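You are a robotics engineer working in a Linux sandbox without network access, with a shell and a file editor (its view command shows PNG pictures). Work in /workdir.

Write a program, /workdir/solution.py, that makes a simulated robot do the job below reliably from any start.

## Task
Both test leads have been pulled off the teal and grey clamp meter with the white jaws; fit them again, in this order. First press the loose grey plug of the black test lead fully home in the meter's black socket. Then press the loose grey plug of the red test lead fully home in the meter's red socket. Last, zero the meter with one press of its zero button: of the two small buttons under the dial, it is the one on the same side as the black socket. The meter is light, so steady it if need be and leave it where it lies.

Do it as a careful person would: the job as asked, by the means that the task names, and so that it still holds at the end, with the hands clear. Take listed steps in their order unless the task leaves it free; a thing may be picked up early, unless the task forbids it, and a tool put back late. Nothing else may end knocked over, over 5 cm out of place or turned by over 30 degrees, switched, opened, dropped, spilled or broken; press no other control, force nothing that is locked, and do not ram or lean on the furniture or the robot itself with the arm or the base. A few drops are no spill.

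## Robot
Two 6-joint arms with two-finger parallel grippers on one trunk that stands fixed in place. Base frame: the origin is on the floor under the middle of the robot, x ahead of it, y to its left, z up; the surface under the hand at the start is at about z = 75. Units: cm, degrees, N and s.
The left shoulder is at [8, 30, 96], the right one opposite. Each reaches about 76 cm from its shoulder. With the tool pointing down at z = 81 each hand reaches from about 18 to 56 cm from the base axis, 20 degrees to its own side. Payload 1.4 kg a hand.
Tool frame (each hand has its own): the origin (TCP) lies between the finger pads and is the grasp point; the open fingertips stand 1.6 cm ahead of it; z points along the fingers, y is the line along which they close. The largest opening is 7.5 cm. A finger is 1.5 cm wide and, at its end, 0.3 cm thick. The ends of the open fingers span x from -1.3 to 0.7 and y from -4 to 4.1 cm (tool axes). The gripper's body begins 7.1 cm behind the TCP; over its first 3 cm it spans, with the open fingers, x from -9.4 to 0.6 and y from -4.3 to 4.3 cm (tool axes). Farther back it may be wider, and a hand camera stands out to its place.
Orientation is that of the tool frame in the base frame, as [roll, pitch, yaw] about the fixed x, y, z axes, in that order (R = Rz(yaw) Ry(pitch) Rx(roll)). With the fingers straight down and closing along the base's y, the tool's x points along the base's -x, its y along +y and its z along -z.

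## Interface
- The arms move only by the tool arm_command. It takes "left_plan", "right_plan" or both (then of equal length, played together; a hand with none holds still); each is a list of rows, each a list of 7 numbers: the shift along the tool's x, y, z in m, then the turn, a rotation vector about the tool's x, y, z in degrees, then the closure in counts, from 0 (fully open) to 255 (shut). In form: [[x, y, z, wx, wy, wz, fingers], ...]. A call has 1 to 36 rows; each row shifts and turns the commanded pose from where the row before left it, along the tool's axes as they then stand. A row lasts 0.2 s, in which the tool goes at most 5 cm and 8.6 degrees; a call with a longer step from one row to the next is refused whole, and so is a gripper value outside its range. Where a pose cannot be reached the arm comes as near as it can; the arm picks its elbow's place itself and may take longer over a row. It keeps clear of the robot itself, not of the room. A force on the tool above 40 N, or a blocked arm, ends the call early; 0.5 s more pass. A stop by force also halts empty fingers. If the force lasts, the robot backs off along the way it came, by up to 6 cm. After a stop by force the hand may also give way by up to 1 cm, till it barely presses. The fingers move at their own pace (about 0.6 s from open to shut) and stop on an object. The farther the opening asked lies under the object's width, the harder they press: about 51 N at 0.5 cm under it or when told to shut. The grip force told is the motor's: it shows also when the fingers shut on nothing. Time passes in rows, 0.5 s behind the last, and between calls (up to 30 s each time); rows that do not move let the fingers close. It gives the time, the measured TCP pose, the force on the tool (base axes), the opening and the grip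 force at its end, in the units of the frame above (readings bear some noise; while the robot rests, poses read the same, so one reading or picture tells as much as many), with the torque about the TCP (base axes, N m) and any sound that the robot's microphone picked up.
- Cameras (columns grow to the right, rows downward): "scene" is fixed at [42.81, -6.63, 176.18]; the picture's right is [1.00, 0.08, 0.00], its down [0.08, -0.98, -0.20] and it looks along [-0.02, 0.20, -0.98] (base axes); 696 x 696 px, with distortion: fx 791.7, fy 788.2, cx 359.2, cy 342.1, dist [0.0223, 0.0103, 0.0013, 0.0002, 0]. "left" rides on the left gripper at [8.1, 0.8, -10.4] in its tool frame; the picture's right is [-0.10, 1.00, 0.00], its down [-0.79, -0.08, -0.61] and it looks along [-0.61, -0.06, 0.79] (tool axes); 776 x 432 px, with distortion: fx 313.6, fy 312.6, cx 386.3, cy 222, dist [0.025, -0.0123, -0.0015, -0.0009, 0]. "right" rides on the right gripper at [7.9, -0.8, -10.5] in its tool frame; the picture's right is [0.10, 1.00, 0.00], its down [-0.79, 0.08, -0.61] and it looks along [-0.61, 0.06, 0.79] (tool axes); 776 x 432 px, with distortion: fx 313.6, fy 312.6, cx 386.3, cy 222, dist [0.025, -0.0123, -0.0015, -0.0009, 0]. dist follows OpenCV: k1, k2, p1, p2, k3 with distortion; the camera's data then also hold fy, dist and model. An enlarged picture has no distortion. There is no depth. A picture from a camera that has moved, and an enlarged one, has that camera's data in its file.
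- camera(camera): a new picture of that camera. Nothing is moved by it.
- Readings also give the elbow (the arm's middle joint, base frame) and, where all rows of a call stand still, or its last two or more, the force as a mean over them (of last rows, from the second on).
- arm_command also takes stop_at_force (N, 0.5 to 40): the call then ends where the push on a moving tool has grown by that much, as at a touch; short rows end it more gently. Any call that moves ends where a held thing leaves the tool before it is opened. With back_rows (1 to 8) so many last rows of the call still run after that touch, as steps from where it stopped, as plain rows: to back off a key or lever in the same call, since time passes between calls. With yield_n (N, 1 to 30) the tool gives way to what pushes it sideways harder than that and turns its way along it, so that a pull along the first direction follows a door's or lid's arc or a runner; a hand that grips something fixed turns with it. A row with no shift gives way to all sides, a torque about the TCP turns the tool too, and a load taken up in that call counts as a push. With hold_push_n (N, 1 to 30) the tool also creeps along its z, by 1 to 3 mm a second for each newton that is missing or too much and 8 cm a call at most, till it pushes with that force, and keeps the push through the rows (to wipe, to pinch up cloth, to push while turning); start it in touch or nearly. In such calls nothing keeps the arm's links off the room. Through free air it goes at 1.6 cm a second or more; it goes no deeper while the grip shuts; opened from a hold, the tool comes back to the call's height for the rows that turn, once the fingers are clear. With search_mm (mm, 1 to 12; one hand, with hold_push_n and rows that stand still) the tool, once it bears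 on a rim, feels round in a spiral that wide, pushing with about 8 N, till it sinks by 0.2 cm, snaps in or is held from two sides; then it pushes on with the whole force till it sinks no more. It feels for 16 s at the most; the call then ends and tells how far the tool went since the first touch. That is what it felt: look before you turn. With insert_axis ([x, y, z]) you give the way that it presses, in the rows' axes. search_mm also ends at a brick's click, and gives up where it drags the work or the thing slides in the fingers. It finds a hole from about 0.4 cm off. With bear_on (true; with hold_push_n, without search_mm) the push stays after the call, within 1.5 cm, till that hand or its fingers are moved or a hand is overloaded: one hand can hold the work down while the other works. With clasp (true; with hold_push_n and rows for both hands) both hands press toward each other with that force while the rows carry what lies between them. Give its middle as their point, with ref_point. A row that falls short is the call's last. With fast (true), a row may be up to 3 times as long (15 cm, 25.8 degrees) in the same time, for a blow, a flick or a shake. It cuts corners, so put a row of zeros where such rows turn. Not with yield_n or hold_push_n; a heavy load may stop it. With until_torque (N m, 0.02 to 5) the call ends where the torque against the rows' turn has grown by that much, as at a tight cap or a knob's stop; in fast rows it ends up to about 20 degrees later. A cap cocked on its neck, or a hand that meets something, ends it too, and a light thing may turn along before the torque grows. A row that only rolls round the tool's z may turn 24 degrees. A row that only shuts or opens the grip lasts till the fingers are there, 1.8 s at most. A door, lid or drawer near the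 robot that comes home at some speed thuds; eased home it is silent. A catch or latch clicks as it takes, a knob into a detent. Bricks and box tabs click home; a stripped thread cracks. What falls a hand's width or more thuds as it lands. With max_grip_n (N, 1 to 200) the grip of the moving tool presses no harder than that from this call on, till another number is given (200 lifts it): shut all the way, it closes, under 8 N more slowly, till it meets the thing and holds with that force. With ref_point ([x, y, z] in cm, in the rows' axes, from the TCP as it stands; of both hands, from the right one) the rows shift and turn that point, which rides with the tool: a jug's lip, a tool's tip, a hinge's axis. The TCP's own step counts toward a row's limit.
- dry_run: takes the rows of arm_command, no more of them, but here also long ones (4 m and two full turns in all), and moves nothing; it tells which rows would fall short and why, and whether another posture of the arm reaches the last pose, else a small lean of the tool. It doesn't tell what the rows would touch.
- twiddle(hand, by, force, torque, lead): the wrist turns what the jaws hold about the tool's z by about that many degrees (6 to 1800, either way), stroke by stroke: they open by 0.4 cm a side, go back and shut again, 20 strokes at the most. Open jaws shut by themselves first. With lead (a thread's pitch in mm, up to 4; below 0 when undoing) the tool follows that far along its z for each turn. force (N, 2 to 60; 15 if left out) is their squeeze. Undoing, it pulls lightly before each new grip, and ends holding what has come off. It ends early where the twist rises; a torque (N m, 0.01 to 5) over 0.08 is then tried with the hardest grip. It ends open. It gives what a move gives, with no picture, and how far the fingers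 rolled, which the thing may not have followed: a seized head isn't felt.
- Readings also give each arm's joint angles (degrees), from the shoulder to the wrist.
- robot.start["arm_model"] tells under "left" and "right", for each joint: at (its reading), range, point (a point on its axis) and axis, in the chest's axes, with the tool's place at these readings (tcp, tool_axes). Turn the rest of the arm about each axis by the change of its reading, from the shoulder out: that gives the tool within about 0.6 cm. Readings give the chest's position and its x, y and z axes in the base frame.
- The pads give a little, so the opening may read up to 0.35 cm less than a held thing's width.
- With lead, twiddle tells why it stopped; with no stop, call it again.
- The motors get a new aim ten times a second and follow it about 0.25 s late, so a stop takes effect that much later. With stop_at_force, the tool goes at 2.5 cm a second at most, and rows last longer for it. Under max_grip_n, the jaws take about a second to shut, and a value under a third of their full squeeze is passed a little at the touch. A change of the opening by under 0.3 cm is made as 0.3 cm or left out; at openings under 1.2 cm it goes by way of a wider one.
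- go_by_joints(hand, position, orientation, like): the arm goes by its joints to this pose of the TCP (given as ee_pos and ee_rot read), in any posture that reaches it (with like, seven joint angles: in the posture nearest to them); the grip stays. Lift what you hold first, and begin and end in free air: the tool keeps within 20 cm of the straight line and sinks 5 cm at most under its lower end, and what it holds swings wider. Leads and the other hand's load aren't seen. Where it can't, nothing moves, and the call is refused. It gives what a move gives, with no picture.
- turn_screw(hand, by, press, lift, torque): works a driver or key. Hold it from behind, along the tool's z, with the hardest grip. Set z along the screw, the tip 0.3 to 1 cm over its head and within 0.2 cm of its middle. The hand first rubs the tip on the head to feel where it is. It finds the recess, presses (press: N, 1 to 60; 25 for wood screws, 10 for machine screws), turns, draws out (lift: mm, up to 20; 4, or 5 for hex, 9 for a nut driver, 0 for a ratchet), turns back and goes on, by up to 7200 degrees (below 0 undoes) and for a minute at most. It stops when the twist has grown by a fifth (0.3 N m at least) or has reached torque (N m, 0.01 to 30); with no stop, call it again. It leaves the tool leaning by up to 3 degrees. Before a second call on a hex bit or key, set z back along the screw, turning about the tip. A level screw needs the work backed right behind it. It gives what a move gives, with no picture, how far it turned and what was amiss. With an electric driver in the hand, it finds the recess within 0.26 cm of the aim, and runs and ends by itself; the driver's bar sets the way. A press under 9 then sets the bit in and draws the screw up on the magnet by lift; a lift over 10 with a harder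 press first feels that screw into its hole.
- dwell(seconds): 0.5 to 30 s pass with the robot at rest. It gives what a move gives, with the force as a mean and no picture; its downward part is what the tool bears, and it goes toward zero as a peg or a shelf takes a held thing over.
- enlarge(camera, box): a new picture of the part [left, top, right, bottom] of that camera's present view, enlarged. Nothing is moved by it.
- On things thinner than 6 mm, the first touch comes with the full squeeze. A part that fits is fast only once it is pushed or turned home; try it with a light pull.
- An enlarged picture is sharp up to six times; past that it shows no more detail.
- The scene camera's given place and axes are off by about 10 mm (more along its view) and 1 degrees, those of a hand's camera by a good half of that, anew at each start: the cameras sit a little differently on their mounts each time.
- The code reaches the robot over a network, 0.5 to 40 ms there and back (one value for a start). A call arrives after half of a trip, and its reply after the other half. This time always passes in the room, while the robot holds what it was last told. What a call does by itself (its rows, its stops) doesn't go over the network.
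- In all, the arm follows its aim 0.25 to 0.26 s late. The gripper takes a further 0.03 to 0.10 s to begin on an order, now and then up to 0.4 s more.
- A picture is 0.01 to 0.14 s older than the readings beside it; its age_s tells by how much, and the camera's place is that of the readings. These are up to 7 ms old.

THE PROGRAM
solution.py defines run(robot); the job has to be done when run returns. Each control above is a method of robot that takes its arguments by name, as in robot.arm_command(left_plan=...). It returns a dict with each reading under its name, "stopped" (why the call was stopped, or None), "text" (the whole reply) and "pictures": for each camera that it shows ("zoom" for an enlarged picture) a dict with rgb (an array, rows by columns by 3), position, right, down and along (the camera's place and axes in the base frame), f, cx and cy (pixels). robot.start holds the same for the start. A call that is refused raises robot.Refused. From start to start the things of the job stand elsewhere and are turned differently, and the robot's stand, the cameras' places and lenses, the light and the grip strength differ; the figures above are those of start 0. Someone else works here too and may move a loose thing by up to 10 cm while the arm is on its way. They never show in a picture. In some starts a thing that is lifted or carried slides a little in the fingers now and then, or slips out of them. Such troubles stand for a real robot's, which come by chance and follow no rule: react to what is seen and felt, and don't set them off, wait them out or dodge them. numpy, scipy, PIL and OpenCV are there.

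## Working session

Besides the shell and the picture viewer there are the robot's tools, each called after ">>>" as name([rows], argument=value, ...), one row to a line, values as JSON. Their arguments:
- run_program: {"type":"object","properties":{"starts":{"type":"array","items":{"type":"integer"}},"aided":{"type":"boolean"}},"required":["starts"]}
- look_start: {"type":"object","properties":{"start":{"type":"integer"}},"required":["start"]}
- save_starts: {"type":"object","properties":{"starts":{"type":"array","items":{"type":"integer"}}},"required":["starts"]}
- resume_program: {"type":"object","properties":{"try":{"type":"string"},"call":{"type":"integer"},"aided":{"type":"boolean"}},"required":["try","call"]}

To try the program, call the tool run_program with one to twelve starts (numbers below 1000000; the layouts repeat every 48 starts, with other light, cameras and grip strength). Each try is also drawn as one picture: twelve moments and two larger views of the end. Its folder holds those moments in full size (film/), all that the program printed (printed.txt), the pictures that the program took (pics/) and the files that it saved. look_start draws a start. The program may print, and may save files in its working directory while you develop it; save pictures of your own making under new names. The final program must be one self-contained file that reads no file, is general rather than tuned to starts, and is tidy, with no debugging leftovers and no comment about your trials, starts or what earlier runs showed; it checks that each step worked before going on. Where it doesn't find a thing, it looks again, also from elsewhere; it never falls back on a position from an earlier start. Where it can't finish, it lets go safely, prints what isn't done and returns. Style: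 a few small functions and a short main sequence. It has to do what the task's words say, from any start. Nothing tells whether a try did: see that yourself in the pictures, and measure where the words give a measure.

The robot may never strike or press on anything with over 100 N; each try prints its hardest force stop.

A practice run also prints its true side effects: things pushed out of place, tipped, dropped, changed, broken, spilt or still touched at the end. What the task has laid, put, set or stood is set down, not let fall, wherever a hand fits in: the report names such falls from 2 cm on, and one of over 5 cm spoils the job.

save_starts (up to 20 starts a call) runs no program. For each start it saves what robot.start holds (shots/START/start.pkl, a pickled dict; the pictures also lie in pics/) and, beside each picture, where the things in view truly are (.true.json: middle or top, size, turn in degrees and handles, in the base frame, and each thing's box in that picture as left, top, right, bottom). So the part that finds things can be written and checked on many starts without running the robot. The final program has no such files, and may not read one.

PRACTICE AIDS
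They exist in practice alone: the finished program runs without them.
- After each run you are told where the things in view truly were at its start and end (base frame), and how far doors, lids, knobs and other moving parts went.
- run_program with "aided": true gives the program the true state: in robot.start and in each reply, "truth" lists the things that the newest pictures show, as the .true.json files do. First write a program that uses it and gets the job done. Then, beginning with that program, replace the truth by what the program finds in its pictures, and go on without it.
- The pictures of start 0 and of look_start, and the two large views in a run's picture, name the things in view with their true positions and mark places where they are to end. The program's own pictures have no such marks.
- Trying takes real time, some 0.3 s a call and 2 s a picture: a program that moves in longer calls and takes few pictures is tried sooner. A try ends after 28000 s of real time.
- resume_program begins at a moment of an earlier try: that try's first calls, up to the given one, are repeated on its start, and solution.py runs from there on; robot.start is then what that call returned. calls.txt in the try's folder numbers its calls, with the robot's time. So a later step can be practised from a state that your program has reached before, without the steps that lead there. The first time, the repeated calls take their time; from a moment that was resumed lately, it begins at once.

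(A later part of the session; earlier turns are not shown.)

```bash
cd /workdir; cat dev/p4_arm.py
```

```text
# ---------------------------------------------------------------- the arms

SHOULDER = {"left": np.array([6.0, 30, 96]), "right": np.array([6.0, -30, 96])}
OTHER = {"left": "right", "right": "left"}
LINKS, HAND, WRIST_BEND = np.array([26.39, 25.22, 7.39]), np.array([4.4, 0, 16.72]), 13.78
LIMITS = np.array([[-120, -80, 0, -84, -80, -113], [120, 100, 150, 84, 80, 113]])
PLAY = np.array([0.7, 1.6, 1.2, 1.6, 1.4, 1.2])
STIFFNESS = np.array([1.4, 1.35, 1.35, 0.135, 0.135, 0.1])
DOWN = np.diag([-1.0, 1, -1])
TIP, LENS = np.array([0.69, 0, 1.45]), np.array([8, 0, -10.4])
HOVER = 6.0
TRUNK = [(np.eye(4), (-50, -60, 0), (18, 60, 86.2), 0)] + [(frame(place), -96 * Z, 0 * Z, 8) for place in SHOULDER.values()]


def tool(origin, heading, tilt=0.0, roll=0.0):
    """A pose with the fingers down, leaning by tilt toward heading, that is, away from the hand's camera."""
    return frame(origin, spin(heading, Z) @ spin(tilt, -Y) @ spin(roll, X) @ DOWN)


def heading_of(T):
    return bearing(np.cross(T[..., :3, 1], Z))


def joints_of(side, T):
    """Swing, shoulder, elbow, and the wrist's pitch, yaw and roll for a tool pose; the elbow is 0 if out of reach."""
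    upper, fore, short = LINKS
    wrist = apply(T, -HAND) - SHOULDER[side]
    R = spin(bearing(wrist), -Z) @ T[..., :3, :3]
    pitch, yaw = np.arctan2(R[..., 0, 2], R[..., 2, 2]) % (2 * np.pi), np.arcsin(np.clip(R[..., 1, 2], -1, 1))
    out, up = norm(wrist[..., :2], axis=-1) - 2 - short * np.sin(pitch), wrist[..., 2] - short * np.cos(pitch)
    elbow = np.arccos(np.clip((out ** 2 + up ** 2 - upper ** 2 - fore ** 2) / (2 * upper * fore), -1, 1))
    shoulder = np.arctan2(out, up) - np.arctan2(fore * np.sin(elbow), upper + fore * np.cos(elbow))
    bend, roll = pitch - shoulder - elbow - np.radians(WRIST_BEND), np.arctan2(R[..., 1, 0], R[..., 1, 1])
    return np.stack([bearing(wrist), *np.degrees([shoulder, elbow, bend, yaw, roll])], -1)


def skeleton(side, joints):
    """The elbow and the two joints of the wrist."""
    slopes = np.cumsum(joints[..., 1:4] + WRIST_BEND * Z, -1)
    return apply(frame(SHOULDER[side], spin(joints[..., 0], Z)), np.cumsum(spin(slopes, Y) @ Z * LINKS[:, None], -2) + 2 * X)


def pose_at(side, joints):
    R = spin(joints[..., 0], Z) @ spin(joints[..., 1:4].sum(-1) + WRIST_BEND, Y) @ spin(joints[..., 4], -X) @ spin(joints[..., 5], Z)
    return frame(skeleton(side, joints)[..., 2, :] + R @ HAND, R)


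def levers(side, T, point):
    """How a point of the tool moves for a degree of each joint."""
    joints = joints_of(side, T)
    return 10 * (apply(pose_at(side, joints + 0.1 * np.eye(6)), point) - apply(pose_at(side, joints), point))


def trunk_room(T):
    return clearance(balls(apply(T, [(7.8, 0, -11), (-3.9, 0, -6.4), (-1.6, 0, -1.1)]), (1.5, 5.2, 2.6)), TRUNK)


def leeway(side, T):
    """Degrees to the nearest joint limit, or their like to full stretch and to the trunk; the camera meets the forearm before the wrist's own limit."""
    q = joints_of(side, T)
    stretch = 195 * (0.992 - np.cos(np.radians(q[..., 2] / 2)))
    return np.min([np.minimum(q - LIMITS[0], LIMITS[1] - q).min(-1), stretch, 72 + abs(q[..., 5]) / 4 - q[..., 3], 3 * trunk_room(T) - 3], 0)


def roomy_shift(side, T, shift):
    """This shift of the tool, with as much of a shift aside as the joints ask."""
    asides = block((-1, -0.5, 0, 0.5, 1), (-1, -0.5, 0, 0.5, 1), (0,)) * 0.7 * norm(shift)
    return shift + asides[(leeway(side, shifted(T, shift + asides)).clip(max=8) - norm(asides, axis=1)).argmax()]


def hover(side, T, height=HOVER):
    """Above a tool pose, and back from it as it leans, so that the camera has the place in sight; where there is no room for that, it leans less."""
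    overs = np.array([shifted(over, roomy_shift(side, over, height * Z - 4 * over[:3, 2] * [1, 1, 0])) for over in T @ frame(R=spin(np.array([0, 10, 20]), Y))])
    x, _, z = (apply(inv(overs), T[:3, 3]) - LENS).T
    return overs[(leeway(side, overs).clip(max=8) + 70 * (-x / z).clip(max=0.29) - (0, 2, 4)).argmax()]


def between(A, B, share):
    step = turn_of(A[:3, :3].T @ B[:3, :3])
    return frame(A[:3, 3] + np.multiply.outer(share, B[:3, 3] - A[:3, 3]), A[:3, :3] @ spin(share, step))


def steps(A, B, length, rotation=6.0):
    count = max(norm(B[:3, 3] - A[:3, 3]) / length, degrees_between(A, B) / rotation, 1e-6)
    return list(between(A, B, np.linspace(0, 1, int(np.ceil(count)) + 1)[1:]))


def paced(path, length, rotation):
    """Poses along a path, evenly spaced by at most length and rotation, with a gentle start and end."""
    sizes = np.maximum(norm(np.diff(path[:, :3, 3], axis=0), axis=1) / length, degrees_between(path[1:], path[:-1]) / rotation) + 1e-6
    ends = np.cumsum([0, *sizes])
    paces = np.cumsum([0.4] + [1] * int(ends[-1]) + [0.5, 0.2])
    places = np.interp(paces * ends[-1] / paces[-1], ends, np.arange(len(ends))).clip(0, len(sizes) - 1e-9)
    return [between(path[int(place)], path[int(place) + 1], place % 1) for place in places]


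def route(side, A, B):
    """The way from one pose to another by the joints, clear of the trunk and never lower than the straight way."""
    start, end = joints_of(side, np.array([A, B]))
    shares = np.linspace(0, 1, int(abs(end - start).max() / 2) + 3)[1:-1]
    path = pose_at(side, start + shares[:, None] * (end - start))
    path[:, 2, 3] = np.maximum(path[:, 2, 3], A[2, 3] + shares * (B[2, 3] - A[2, 3]))
    path[:, 0, 3] += np.maximum(0, min(2.5, trunk_room(A), trunk_room(B)) - trunk_room(path))
    return np.array([A, *path, B])


class Arm(Camera):
    """One arm with its camera: `aim` is the commanded pose, `pose` the one that is read, `held` that of a plug in the fingers,
    and `drift` and `lean` how things lie for this arm, compared with what the scene camera shows."""

    def __init__(self, link, side):
        super().__init__(link, side)
        self.side, self.outward, self.opening = side, np.sign(SHOULDER[side][1]), 7.5
        self.mount, self.calibrated, self.senses, self.drift, self.lean = np.eye(4), False, np.ones(6), np.zeros(3), np.eye(3)
        self.way = self.colour = self.held = self.taken = self.awaited = None
        self.aim = self.tool_pose(link.start)
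        self.lens = inv(self.aim) @ self.told
        self.read(link.start)

    def tool_pose(self, reply):
        return frame(reply[self.side + "_ee_pos"], Rotation.from_euler("xyz", reply[self.side + "_ee_rot"], degrees=True).as_matrix())

    def read(self, reply):
        self.reply, self.pose, self.gap = reply, self.tool_pose(reply), reply[self.side + "_finger_gap"]
        self.told, self.fix = self.pose @ self.lens, self.pose @ self.mount @ inv(self.pose)
        self.hidden = [apply(self.pose, part) for part in finger_parts(self.gap).values()]

    def plan(self, poses):
        path, closure = np.array([self.aim, *poses]), int(np.clip(round(255 * (1 - self.opening / 7.5)), 0, 255))
        return {self.side + "_plan": [[*map(float, step[:3, 3] / 100), *map(float, turn_of(step[:3, :3])), closure] for step in inv(path[:-1]) @ path[1:]]}

    def play(self, poses, **options):
        """Run through poses, one row each."""
        if self.awaited:
            need(self.awaited not in self.link.sounds, "the awaited sound has come")
            need("pop" not in self.link.sounds, "a plug has come out")
        for first in range(0, len(poses), 36):
            self.read(self.link.call("arm_command", **self.plan(poses[first:first + 36]), **options))
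            stopped, short = self.reply["stopped"], "short by" in self.reply["text"]
            self.aim = self.pose if stopped or short else poses[first:first + 36][-1]
            need(not stopped, f"the {self.side} arm has {stopped}")
            need(not short or norm((poses[-1] - self.pose)[:3, 3]) < 4 and degrees_between(poses[-1], self.pose) < 12, "a pose is out of reach")

    def until(self, sound, action):
        """Do something, but move no more once the sound is heard; tells whether it was."""
        self.awaited, self.link.sounds = sound, self.link.sounds.replace(sound, "")
        try:
            action()
        except Trouble:
            if sound not in self.link.sounds:
                raise
        finally:
            self.awaited = None
        return sound in self.link.sounds

    def slide(self, shift, length=1.5):
        self.play(steps(self.aim, shifted(self.aim, shift), length))

    def travel(self, goal, length=4.0):
        self.play(paced(route(self.side, self.aim, goal), length, 2 * length))
        if norm(self.aim[:3, 3] - self.pose[:3, 3]) > 3.5 or degrees_between(self.aim, self.pose) > 9:
            self.aim = self.pose

    def rise(self, shift):
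        """Go up by a shift, and by as much more as the hand has been bearing down."""
        self.slide(roomy_shift(self.side, self.aim, shift) + max(0, self.pose[2, 3] - self.aim[2, 3] - 0.5) * Z)

    def settle(self, goal, way):
        """Come to rest at goal with every joint's friction taken up as for going on along way."""
        aim = self.aim @ inv(self.pose) @ goal
        joints, further = joints_of(self.side, np.array([aim, shifted(aim, way)]))
        rates = further - joints + [0.15, 0.06, 0.15, -0.06, 0, 0.5]
        self.way, self.senses = way, np.sign(rates - 0.3 * np.sign(rates[0]) * np.eye(6)[4])
        before = pose_at(self.side, joints - self.senses * PLAY)
        above = shifted(before, min(0, (self.aim - before)[:3, 3] @ way + 1) * way)
        self.play(steps(self.aim, above, 1.5) + steps(above, before, 1.5) + [before, *between(before, aim, np.array([0.4, 0.7, 0.9, 1, 1]))])

    def nudge(self, shift, length=0.5):
        """Shift the fingertips after settling, without turning any joint back."""
        joints = joints_of(self.side, self.aim)
        trials = pose_at(self.side, joints + np.diag(self.senses))
        effects = np.hstack([apply(trials, TIP) - apply(self.aim, TIP), 0.035 * turn_of(trials[:, :3, :3] @ self.aim[:3, :3].T)])
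        goal = pose_at(self.side, joints + self.senses * nnls(effects.T, np.append(shift, np.zeros(3)))[0])
        self.play(steps(self.aim, goal, length) + [goal])

    def grip(self, opening):
        self.opening = opening
        self.play([self.aim] * 3)

    def release(self):
        """Open a little, and back off the way the hand came."""
        self.colour = self.held = None
        if self.opening == 0 and self.gap > 0.2:
            self.grip(min(7.5, 1.2 * self.gap + 0.6))
        if self.way is not None:
            way, self.way, start = self.way, None, self.pose
            self.slide(-(HOVER - 1) * way, 1.0)
            for _ in range(2):
                gone = (start - self.pose)[:3, 3] @ way
                if gone < HOVER - 1:
                    self.rise((gone - HOVER) * way)

    def withdraw(self, pose):
        """Open wide and go back over an earlier pose, which sheds a lead that has wound round a finger since."""
        self.grip(7.5)
        self.travel(shifted(pose, roomy_shift(self.side, pose, 3 * Z)))

    def press(self, point, force):
        """Bear straight down with a point of the tool, winding each joint up by as much as it gives under that force; then ease off."""
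        aim, joints = joints_of(self.side, np.array([self.aim, self.pose]))
        wound = joints - force * levers(self.side, self.pose, point)[:, 2] / np.radians(100) / STIFFNESS
        self.play(list(pose_at(self.side, np.vstack([np.linspace(aim, wound, 20)[1:], [wound] * 3, np.linspace(wound, joints, 12)[1:]]))))

    def advance(self, spot, beyond):
        """Bring the fingertips on to a spot, aiming somewhat beyond it."""
        for _ in range(2):
            miss = spot - apply(self.pose, TIP)
            if miss @ self.way > 0.2:
                self.nudge(miss + beyond * self.way, 0.3)

    def tap(self, spot):
        """Bring the fingertips near a spot in small steps, then lower them in tiny ones by the shoulder alone, so that they do not skid."""
        for _ in range(8):
            miss = spot - apply(self.pose, TIP)
            if miss @ self.way > 0.5:
                self.nudge(miss - max(miss @ self.way - 0.3, 0.38) * self.way)
        for _ in range(36):
            self.play([self.dipped(self.aim, 0.1)])

    def flinch(self):
        """Snatch the fingertips up by the shoulder alone, so that they do not scrape."""
        self.play(steps(self.aim, self.dipped(self.pose, -7), 14, 25), fast=True)

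    def dipped(self, pose, degrees):
        return pose_at(self.side, joints_of(self.side, pose) + degrees * np.eye(6)[1])

    def calibrate(self):
        """Find how the camera sits on its mount from the fingertips it shows, over a few backgrounds if need be."""
        self.opening, fits = 2.6, []
        for x, y, heading in ((33, 20, -30), (30, 12, -50), (38, 10, -30), (28, 26, 0)):
            if all(share < 0.85 for share, _ in fits):
                self.travel(tool((x, y * self.outward, 91), heading * self.outward, 5))
                self.fix, self.hidden = np.eye(4), []
                view = self.look(apply(self.pose, block((-1, 0.7), (-1.3, 1.3), (-0.5, 1.45))), 1.8)
                starts = self.pose @ frame(np.array([0 * X, 0.8 * X, -0.8 * X, 0.6 * Y, -0.6 * Y]))
                pose, share, _ = best_fit(view, finger_model(self.gap), starts, (1.0, 0.8, 0.5, 0.3, 0.2, 0.1, 0.05),
                                          slack=(1, 1, 1, 0.3, 0.3, 0.3), prior=self.pose)
                fits.append((share, inv(pose) @ self.pose))
        self.mount, self.calibrated = max(fits, key=lambda pair: pair[0])[1], True
```

```bash
cd /workdir; cat dev/p5_plan.py
```

```text
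# ---------------------------------------------------------------- room for the hands

HOPELESS = 100.0


def bench_top(height=TABLE):
    return [(np.eye(4), (-100, -200, 0), (200, 200, height), 0)]


def inland(bench, places):
    """How far ahead places have to be shifted to lie well behind the bench's front edge."""
    front = (bench.spots[:, 0] + 0.3 * abs(bench.spots[:, 1] - places[..., None, 1])).min(-1)
    return np.clip(front + 4 - places[..., 0], 0, 8)


def meter_solids(meter):
    """The case, the jaws, the trigger and the dial."""
    return [(meter, (-1.8, -2.5, -2.6), (13.8, 2.5, -0.5), 0.5), (meter, (14, -1.9, -1.8), (21.4, 1.9, -1.3), 0.5),
            (meter, (8.5, 0, -3), (15, 5, -0.5), 0), (meter, (5, -1.5, 0), (8, 1.5, 0.6), 0)]


def plug_solids(colour, plug, seated=True):
    """The barrel and the tail; the room under the tail of a seated plug cannot be reached from above."""
    height, tail_height, _, length = PLUG_SIZES[colour]
    return [(plug, (0, 0, 0.3), (0, 0, height - 0.4), 0.55), (plug, (0, 0, 0 if seated else tail_height), (length + 2, 0, tail_height), 0.45)]


def underside(colour, plug):
    return apply(plug, PLUGS[colour]["barrel"])[..., 2].min(-1)


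def fingers(T, gap):
    """Points on the fingers of a tool at T, as balls."""
    ends = [np.linspace(part[:4], part[4:], 5).reshape(-1, 2, 2, 3) for part in finger_parts(gap).values()]
    return balls(apply(T, np.vstack([np.linspace(end[:, 0], end[:, 1], 6).reshape(-1, 3) for end in ends])))


def hand(T, gap):
    """Balls that fill the rest of the hand: the fingers' carriages, the body, the motor and the camera."""
    parts = np.vstack([grid((-3.4, -0.8), (-gap / 2 - 0.8, gap / 2 + 0.8), (-4.8,), (1.5,)).T, grid((-7.2, -4.4, -1.6), (-2.3, 2.3), (-9.3,), (2.8,)).T,
                       [(-4.4, 0, -13.5, 4), (3.5, 0, -12, 1.5), (8.4, 0, -11.2, 2.2)]])
    return balls(apply(T, parts[:, :3]), parts[:, 3])


def limb(side, T, gap):
    """Balls that fill the hand and the arm."""
    elbow, bend, wrist = np.moveaxis(skeleton(side, joints_of(side, T)), -2, 0)
    middles = np.stack([wrist, *np.linspace(bend, elbow, 5), *np.linspace(elbow, SHOULDER[side], 4)[1:3]], -2)
    return np.concatenate([hand(T, gap), balls(middles, (6, 6, 4.5, 4.5, 5.5, 6.5, 6, 5))], -2)


def shortfall(have, want):
    """A cost that grows from 0, at what is wanted, to hopeless where nothing is left."""
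    return HOPELESS * (have <= 0) + 10 * ramp(have, want, 0) ** 2


def awkwardness(side, poses, gap, solids, room):
    """How near tool poses, and the way down to them, bring the arm to its limits and the hand to solids."""
    cost = shortfall(np.minimum(leeway(side, poses), leeway(side, shifted(poses, HOVER * Z)) + 3), 14)
    ok = cost < HOPELESS
    if ok.any():
        cost[ok] += shortfall(clearance(fingers(poses[ok], gap), solids), room) + shortfall(clearance(hand(poses[ok], gap), solids), 1.2)
    return cost


def discomfort(poses):
    """A hand that leans far sees the bench poorly."""
    return ((np.degrees(np.arcsin(np.clip(-poses[..., 2, 0], -1, 1))) - 12) / 18) ** 2


def cheapest(costs, *stacks):
    best = np.unravel_index(costs.argmin(), costs.shape)
    return costs[best], *(np.broadcast_to(stack, (*costs.shape, 4, 4))[best] for stack in stacks)


def first_clear(costs, rooms, clear, *stacks):
    """The cheapest choice for two arms that passes the test; those like one that fails, or with no more room, cost more."""
    costs = costs + np.zeros_like(rooms)
    for _ in range(30):
        cost, *choice = cheapest(costs, *stacks)
        if cost >= HOPELESS or clear is None or clear(*choice):
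            return cost, *choice
        failed = costs.argmin()
        costs += 3 * (rooms < rooms.flat[failed] + 0.7) + 3 * (norm((stacks[-1] - choice[-1])[..., :3, 3], axis=-1) < 0.01)
    return HOPELESS, *choice


# ---------------------------------------------------------------- leads

class Lead(NamedTuple):
    """In the meter's frame: where a lead stays put and where it heads for, its length up to there if pinned, the turn that straightens it,
    and whether the other lead lies across it near its plug."""
    anchor: np.ndarray
    course: np.ndarray
    free: float
    ease: float
    crossed: bool


def read_lead(view, colour, plug, meter):
    """A lead counts as pinned if it heads into the meter or goes out of sight at its edge, and does not show on its face."""
    points, shows = trace_lead(view, colour, plug)
    near = np.vstack([apply(plug, (0.7, 0, PLUG_SIZES[colour][1])), points[:9]])
    crossed = (colours(view.sample(view.project(np.linspace(near[:-1], near[1:], 24))))[RIVAL[colour]] > 0.6).any()
    points, plug = apply(inv(meter), points) * [1, 1, 0] - 1.55 * Z, inv(meter) @ plug
    onward = points + (points - points[np.maximum(np.arange(len(points)) - 3, 0)])
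    gaps, gaps_onward = (clearance(balls(course[:, None]), meter_solids(np.eye(4))) for course in (points, onward))
    lengths, first = LEAD_STEP * np.arange(len(points)), np.append(gaps[:-1] < 0.5, True).argmax()
    spare, there = lengths - norm(points - SOCKETS[colour], axis=1), slice(first, first + 10)
    lost = gaps_onward[first] < -0.6 or ((shows < 0.25) & (gaps < 0.3))[there].any() or gaps[-1] < 1.3 and first + 4 > len(points)
    pinned = lost and ((shows > 0.5) & (gaps < -0.9))[there].sum() < 4 and spare[first] < 22
    last = first if pinned else np.append(spare[:-1] > 12, True).argmax()
    chords = np.unwrap([bearing(plug[:3, 0]), *bearing(points[:last + 1] - plug[:3, 3]), bearing(points[last] - SOCKETS[colour])], period=360)
    course = points[last] + 8 * pinned * unit(plug[:3, 3] - points[last]) * [1, 1, 0]
    return Lead(points[last], course, lengths[last] if pinned else np.inf, chords[-1] - chords[0], crossed and not pinned)


def first_lift(plug, lead):
    """Up, no farther than a short, pinned lead allows; toward the lead, or away from it to get out from under the other one."""
    return min(3.2, 0.5 + 0.3 * lead.free) * Z + (-3.2 if lead.crossed else 1.2) * plug[:3, 0] * [1, 1, 0]


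def lacking(colour, lead):
    """By how much a pinned lead is too short for its plug to be brought to the socket."""
    return norm((lead.anchor - SOCKETS[colour])[:2]) + 12 - lead.free


def lead_costs(colour, lead, seats):
    """For plugs seated in these ways, how near tail and lead will pass to what has to stay clear."""
    _, tail_height, _, length = PLUG_SIZES[colour]
    tails, share = apply(seats, block(np.linspace(1, length, 5), (0,), (tail_height,))), np.linspace(0, 1, 30)[:, None]
    ends = tails[:, -1:]
    curves = (1 - share) ** 2 * ends + 2 * share * (1 - share) * (ends + 8 * seats[:, None, :3, 0]) + share ** 2 * lead.course
    trails = np.concatenate([tails, curves], 1)
    keep_clear = [(curves, SOCKETS[colour]), (trails, ZERO)] + [(trails, SOCKETS["red"])] * (colour == "black")
    return 10 * ramp(seats[:, 0, 0], 0.1, 0.9) + sum(1.5 * shortfall(norm((points - place)[..., :2], axis=-1).min(1) + 0.1, 3.2) for points, place in keep_clear)


# ---------------------------------------------------------------- choosing grasps

class Grasp(NamedTuple):
    """The tool's pose in the plug's frame as the fingers begin to shut and once they have, and what follows on the grasp."""
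    cost: float
    side: str
    opening: float
    tool: np.ndarray
    shut: np.ndarray
    way: np.ndarray
    sequel: str


SEATS = {colour: frame(place + SEATED * Z, spin(np.arange(0, 360, 6), Z)) for colour, place in SOCKETS.items()}


def barrel_grasps(colour):
    """The tool in the plug's frame, with its pads on both sides of the barrel."""
    flip, tilt = grid((0, 180), range(0, 46, 5))
    poses, lowest = tool((0, 0, 0), flip, tilt), {"black": 0.9, "red": 0.38}[colour] + 0.44 * np.sin(np.radians(tilt))
    return shifted(poses, lowest[:, None] * Z - apply(poses, (0.25, 0, 1.45)))


def rod_grasps(plug, rod):
    """The tool in the plug's frame, from about above, with its pads on both sides of a round part that lies along the rod's x,
    and how far the fingertips reach past that part's middle."""
    up = (plug @ rod)[2, :3]
    roll, flip, tilt, depth = grid(range(-30, 31, 10), (0, 180), range(-10, 41, 10), (0.25, 0.6))
    poses = tool((0, 0, 0), flip, tilt)
    poses = shifted(poses, (0.4 * abs(np.sin(np.radians(tilt))) - depth)[:, None] * Z - apply(poses, np.outer(0.2 + 0.1 * np.sign(tilt), X)[:, None] + 1.45 * Z)[:, 0])
    return rod @ frame(R=spin(roll - np.degrees(np.arctan2(up[1], up[2])), X)) @ poses, depth


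def seat_reach(bench, side, poses):
    meter = bench.meters[side]
    cost = awkwardness(side, meter @ poses, 1.7, bench_top(meter[2, 3] - 3.1) + meter_solids(meter), 0.3)
    return cost + 15 * ramp(leeway(side, meter @ poses), 12, 0) ** 2 + 2 * discomfort(meter @ poses)


def blindness(colour, helds):
    """The hand's camera sees little past a tail that points at it, least past a low one."""
    return 36 / PLUG_SIZES[colour][1] * ramp(-helds[:, 2, :1], 0.5, 0.707) ** 2


def crowding(colour, poses, seats, others):
    """How near the fingers at these poses, and the tails of plugs in these seats, come to other solids."""
    tails, room = balls(apply(seats, np.outer(range(1, 7), X) + PLUG_SIZES[colour][1] * Z), 0.5), clearance(fingers(poses, 1.4), others)
    return 1.5 * shortfall(room - 0.15, 0.85) + 30 * ramp(room, 0.5, 0.15) ** 2 + shortfall(clearance(tails, others), 1)


def press_costs(bench, side):
    """The costs and the tool poses, in the meter's frame, of pressing the zero button on a bare meter; best is upright and along its long side."""
    meter, aside = bench.meters[side], (0, 0.45, -0.3)[bench.failures("press") % 3]
    heading, tilt, roll = grid(range(0, 360, 12), range(10, 61, 7), (-24, -12, 0, 12, 24))
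    presses = tool(ZERO + aside * Y, heading, tilt, roll) @ frame(-TIP)
    costs = awkwardness(side, meter @ presses, 0, bench_top(meter[2, 3] - 3.1) + meter_solids(meter)[1:], 1.3)
    return costs + (tilt / 16) ** 2 + (roll / 12) ** 2 + 1.5 * presses[:, 1, 1] ** 2, presses


def jostle(presses, colour, seat):
    """How near a hand that presses the button comes to a seated plug."""
    solids = plug_solids(colour, seat)
    return shortfall(clearance(fingers(presses, 0), solids), 1.3) + shortfall(clearance(hand(presses, 0), solids), 1.2)


def hindrance(bench, colour, lead):
    """For each way to turn a plug in its socket, how much harder that makes what is left to do."""
    costs, presses = map(np.concatenate, zip(*(press_costs(bench, side) for side in SHOULDER)))
    best = np.argsort(costs)[:300]
    costs, presses = costs[best] + sum(jostle(presses[best], *seated) for seated in bench.seated.items()), presses[best]
    total = np.array([(costs + jostle(presses, colour, seat)).min().clip(0, 40) for seat in SEATS[colour]])
    if colour == "black":
        seats, by_flip = SEATS["red"], []
        for tools in np.split(barrel_grasps("red"), 2):
            poses = seats @ tools[:-1, None]
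            costs = np.min([seat_reach(bench, side, poses) for side in SHOULDER], 0) + lead_costs("red", lead, seats) + blindness("red", inv(tools[:-1]))
            best = np.unravel_index(np.argsort(costs, None)[:200], costs.shape)
            costs = costs[best].clip(max=60) + np.array([crowding("red", poses[best], seats[best[1]], plug_solids("black", black)) for black in SEATS["black"]])
            by_flip.append(np.sort(costs)[:, :6].clip(max=90).mean(1))
        total += np.clip(by_flip, 0, 30).mean(0) + np.maximum(np.min(by_flip, 0) - 15, 0)
    return total - total.min()


def bend_costs(bench, colour, lead, helds, straight=None):
    """How far the lead has to bend for each way to turn a plug over its socket; the hand's heading for a straight lead tells which way round."""
    seats = SEATS[colour]
    bend = (bearing(lead.course - SOCKETS[colour]) - bearing(seats[:, :3, 0]) + 180) % 360 - 180
    if straight is not None:
        bend = bend + 360 * np.round((straight[:, None] - heading_of(bench.meter @ seats @ inv(helds)[:, None]) - bend) / 360)
    return np.minimum(5 * (bend / 150) ** 2, 18)


def seat_costs(bench, side, colour, helds, lead, straight=None):
    """The costs of all ways to turn plugs held like this over their socket."""
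    seats = SEATS[colour]
    poses = seats @ inv(helds)[:, None]
    cost = seat_reach(bench, side, poses) + lead_costs(colour, lead, seats) + bench.doubt(colour + " seat", seats)
    for other, seat in bench.seated.items():
        cost += crowding(colour, poses, seats, plug_solids(other, seat))
    return cost + blindness(colour, helds) + bend_costs(bench, colour, lead, helds, straight) + bench.hindrance


def detour_cost(bench, colour, lead):
    """The cost of laying a plug down to seat it from the best of all grasps; it grows each time that this has not been enough."""
    best = min(seat_costs(bench, side, colour, inv(barrel_grasps(colour)), lead).min() for side in SHOULDER)
    return min(best + 38 + 10 * bench.failures(colour + " rest"), 85)


def turned_with(straight, giver, plug, take):
    """The heading at which the hand that takes over a plug would have a straight lead, from that for the hand that gives it."""
    return straight + heading_of(level(plug) @ take) - heading_of(giver)


def choose_meeting(bench, giver, colour, held, lead, straight, clear=None):
    """Where to hold up a plug by its tail for the other hand: the cost, the plug's pose, and that hand's grasp."""
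    taker, takes, holder = OTHER[giver], barrel_grasps(colour), inv(held)
    sights = balls(np.linspace(apply(takes, LENS) + 2.3 * Z, Z, 30, axis=1))
    take_costs = (shortfall(apart(hand(takes, 2.2), hand(holder, 0.7)), 1.5)
                  + 5 * ramp(apart(sights, np.vstack([fingers(holder, 0.7), hand(holder, 0.7)])), 1.0, 0.2)
                  + shortfall(np.minimum(*(apart(fingers(takes, gap), fingers(holder, 1.2)) for gap in (1, 2.2))) - 0.35, 0.8))
    later = take_costs[:, None] + seat_costs(bench, taker, colour, inv(takes), lead)
    x, y, yaw, roll, pitch = grid((30, 37), (-12, 0, 12), range(0, 360, 15), range(-75, 76, 15), (-30, -15, 0, 15))
    plugs = frame(np.column_stack([x, y, np.full_like(x, TABLE + 14)]), spin(yaw, Z) @ spin(pitch, Y) @ spin(roll, X))
    span = apply(bench.meter, lead.anchor) - plugs[:, :3, 3]
    base = shortfall(leeway(giver, plugs @ holder), 25) + norm(span, axis=1) / 12 + (angle(span, plugs[:, :3, 0]) / 120) ** 2
    base += inland(bench, plugs[:, :3, 3]) / 4 + bench.doubt("meeting", plugs)
    options = []
    for k in np.argsort(later.min(1))[:6]:
        bends = partial(bend_costs, bench, colour, lead, inv(takes[k, None]))
        cost = base + (later[k] + bends(turned_with(straight, plugs @ holder, plugs, takes[k])) - bends()).min(1)
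        cost += sum(shortfall(leeway(taker, plugs @ frame(height * Z) @ takes[k]), 25) for height in (0, 8)) / 2
        best = np.argsort(cost)[:150]
        limbs = limb(giver, plugs[best] @ holder, 0.7), limb(taker, plugs[best] @ takes[k], 2.2)
        ways_in = limb(taker, shifted(plugs[best] @ frame(8 * Z) @ takes[k], (5 * np.sign(SHOULDER[taker][1]) * Y + Z) * np.arange(3)[:, None, None]), 2.2)
        room = np.min([apart(limbs[0][:, -8:], limbs[1]), apart(limbs[0], limbs[1][:, -8:]), apart(limbs[0], ways_in).min(0) - 3], 0)
        cost = cost[best] + shortfall(room, 7) + sum(shortfall(clearance(part, bench_top()) - 3, 5) for part in limbs)
        options.append((cost, room, plugs[best], takes[k, None]))
    costs, rooms, plugs, takes = map(np.array, zip(*options))
    return first_clear(costs, rooms, clear, plugs, takes)


def direct_grasps(bench, side, colour, plug, lead, solids):
    """Grasps by the barrel, from which the plug can be seated; the closing pads may set a leaning plug straighter."""
    shuts, pivot = barrel_grasps(colour), 0.4 * PLUG_SIZES[colour][0] * Z
    later = seat_costs(bench, side, colour, inv(shuts), lead, heading_of(plug @ shuts) + lead.ease).min(1)
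    for roll in (0, 10, 20, 28):
        righting, opening = frame(pivot, spin(-np.sign(plug[2, 1]) * roll, X)) @ frame(-pivot), 2.6 + roll / 40
        poses = plug @ righting @ shuts
        costs = awkwardness(side, poses, opening, solids + bench_top(underside(colour, plug)), 0.35) + discomfort(poses) / 2 + roll / 4
        for cost, after, shut in zip(costs, later, shuts):
            yield Grasp(cost + min(after, bench.detour), side, opening, righting @ shut, shut, -righting[:3, 2], "seat" if after < bench.detour else "lay down")


def indirect_grasps(bench, side, colour, plug, lead, solids):
    """Grasps by the tail, for handing the plug over, and across the barrel, for laying it down elsewhere."""
    (height, tail_height, neck, _), detour = PLUG_SIZES[colour], bench.detour + 5
    for rod, opening in (frame((neck + 0.9, 0, tail_height)), 1.9), (frame(0.5 * height * Z, spin(-90, Y)), 2.4):
        tools, depths = rod_grasps(plug, rod)
        costs = awkwardness(side, plug @ tools, opening, solids + bench_top(underside(colour, plug) - 0.2), 0.4) + discomfort(plug @ tools) / 2
        costs += shortfall(clearance(fingers(tools, opening), plug_solids(colour, np.eye(4), seated=False)), 0.35) + 5 * (depths < 0.5)
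        for k in np.argsort(costs)[:8]:
            straight = heading_of(plug @ tools[k]) + lead.ease
            after = 12 + choose_meeting(bench, side, colour, inv(tools[k]), lead, straight)[0] if rod[0, 3] and costs[k] < HOPELESS else np.inf
            way = inv(plug)[:3, :3] @ (tools[k][:3, 1] @ plug[2, :3] * (plug @ tools[k])[:3, 1] - Z)
            yield Grasp(costs[k] + min(after, detour), side, opening, tools[k], tools[k], unit(way), "hand over" if after < detour else "lay down")


def grasps(bench, colour, plugs, lead):
    """The ways to take a plug, best first; plugs tells where it lies for each arm that may take it."""
    found = []
    for kind in (direct_grasps, indirect_grasps):
        if all(grasp.cost > 18 for grasp in found):
            found += [grasp._replace(cost=grasp.cost + bench.doubt(colour + side, grasp.tool)) for side, plug in plugs.items()
                      for grasp in kind(bench, side, colour, plug, lead, bench.solids(bench.meters[side])) if grasp.cost < HOPELESS]
    return sorted(found, key=lambda grasp: grasp.cost)


def hold_costs(bench, side, near):
    """The costs and the poses, in the meter's frame, of grips across the meter's case or its jaws, best near this place along it."""
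    x, flip, tilt = grid((0, 2, 4, 6, 16.8), (0, 180), range(0, 41, 8))
    holds = tool(np.column_stack([x, 0 * x, -1.9 - 0.3 * (x > 15)]), flip, tilt) @ frame(0.4 * X - TIP)
    cost = awkwardness(side, bench.meter @ holds, 7.5, bench_top() + bench.solids(bench.meter), 0.6)
    return cost + abs(x - near) / 3 + discomfort(bench.meter @ holds) + bench.doubt("hold", holds), holds


def choose_pull(bench, side, colour, held, plug, lead, clear=None):
    """For drawing a pinned lead out: the other hand's grip on the meter, this hand's pose meanwhile, and its shift."""
    end, anchor = apply(plug, PLUGS[colour]["lead"][:32].mean(0)), apply(bench.meter, lead.anchor)
    heading, tilt, roll = grid(heading_of(plug @ inv(held)) + np.arange(-60, 61, 20), range(0, 46, 15), range(-45, 46, 15))
    waits = tool((0, 0, 0), heading, tilt, roll)
    waits = shifted(waits, end - apply(waits @ held @ inv(plug), end))
    wait_costs = awkwardness(side, waits, 1, bench_top() + bench.solids(bench.meter), 1.5) + degrees_between(waits, plug @ inv(held)) / 30
    wait_costs += shortfall(underside(colour, waits @ held) - TABLE + 0.5, 1.5)
    veer, rise = grid(range(-75, 76, 25), (20, 35, 55))
    shifts = anchor + spin(bearing(end - anchor) + veer, Z) @ spin(rise, -Y) @ X * (lead.free + lacking(colour, lead) + 5) - end
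    ends = shifted(waits[:, None], shifts)
    pull_costs = wait_costs[:, None] + shortfall(leeway(side, ends), 14) + abs(veer) / 25 + rise / 20 + shortfall(30 - abs(ends[..., 1, 3]), 8)
    costs, holds = hold_costs(bench, OTHER[side], lead.anchor[0])
    best, limbs = np.argsort(costs)[:20], (limb(side, waits[:, None], 1), limb(side, ends, 1))
    helpers = limb(OTHER[side], shifted(bench.meter @ holds[best, None], np.outer((0, HOVER), Z)), 7.5)
    rooms = np.array([np.minimum(apart(limbs[0], np.vstack(helper)), apart(limbs[1], helper[0])) for helper in helpers])
    return first_clear(costs[best, None, None] + pull_costs + shortfall(rooms + 2, 9), rooms, clear, holds[best, None, None], waits[:, None], frame(shifts))


def choose_puller(bench, colour, plug, lead):
    """The side that should take a plug with a pinned lead, so that the other can steady the meter."""
    def cost(side):
        ways = grasps(bench, colour, {side: shifted(plug, bench.arms[side].drift)}, lead)
        return ways[0].cost + choose_pull(bench, side, colour, inv(ways[0].shut), shifted(plug, first_lift(plug, lead)), lead)[0] if ways else np.inf
    return min(SHOULDER, key=cost)


def choose_haul(bench, side):
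    """The cost, the grip on the meter and the meter's new pose, for sliding it all or most of the way back to where it lay."""
    (costs, holds), shares = hold_costs(bench, side, 6), np.array([1, 0.8, 0.5])
    goals = between(level(bench.meter), level(bench.home), shares)[:, None]
    return cheapest(costs + shortfall(leeway(side, shifted(goals @ holds, bench.arms[side].drift)), 14) + 40 * (1 - shares[:, None]), holds, goals)


def choose_rest(bench, arm):
    """The tool's pose for standing its plug on a bare spot, as upright as it can, and handy for a new grasp.
    Once let go, the plug keeps about a third of its turn, and its tail trails after a shift to the side."""
    here, plug, lead, takes = arm.pose @ arm.held, level(bench.plug), bench.lead, barrel_grasps(arm.colour)
    spots, turns = np.repeat(bench.spots, 7, 0), np.tile(np.arange(-90, 91, 30), len(bench.spots))
    kept = 0.3 * (bearing((inv(plug) @ here)[:3, 0]) + turns) - np.clip(2.2 * apply(inv(plug), spots)[:, 1], -50, 50)
    retakes = frame(spots, spin(kept, Z) @ plug[:3, :3])[:, None] @ takes
    later = np.min([np.maximum(20 - leeway(side, shifted(retakes, other.drift)), 0) + seat_costs(bench, side, arm.colour, inv(takes), lead).min(1)
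                    for side, other in bench.arms.items()], (0, 2))
    taut = np.maximum(norm(spots - apply(bench.meter, lead.anchor), axis=1) - lead.free - 2, 0)
    spot_costs = (later + inland(bench, spots)) / 2 + norm(spots - plug[:3, 3], axis=1) / 3 + 5 * taut
    spot_costs += shortfall(leeway(arm.side, frame(spots + arm.drift, spin(turns, Z) @ arm.pose[:3, :3])) + 20, 20) / 5
    best, (tilt, roll) = np.argsort(spot_costs)[:250], grid(range(-15, 46, 10), range(-45, 46, 15))
    poses = tool(spots[best, None] + arm.drift, heading_of(arm.pose) + turns[best, None], tilt, roll)
    lowest = np.minimum(apply(poses @ arm.held, THE_PLUG[arm.colour].corners)[..., 2].min(-1), apply(poses, TIP)[..., 2] - 0.5)
    poses = shifted(poses, (TABLE + 1.5 - lowest)[..., None] * Z)
    plugs = poses @ arm.held
    cost = (spot_costs[best, None] + angle(plugs[..., :3, 2], Z) / 6 + degrees_between(plugs, here) / 40 + bench.doubt(arm.colour + " rest", poses)).ravel()
    poses = poses.reshape(-1, 4, 4)
    best = np.argsort(cost + shortfall(leeway(arm.side, poses), 14))[:400]
    return cheapest(cost[best] + awkwardness(arm.side, poses[best], 2, bench_top() + bench.solids(bench.meters[arm.side]), 1.5), poses[best])[1]


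def choose_press(bench, side):
    """Cost and tool pose, in the meter's frame, of the best way to put the shut fingertips on the zero button."""
    costs, presses = press_costs(bench, side)
    for colour, seat in bench.seated.items():
        costs = costs + jostle(presses, colour, seat)
    return cheapest(costs + bench.doubt("press", presses), presses)
```

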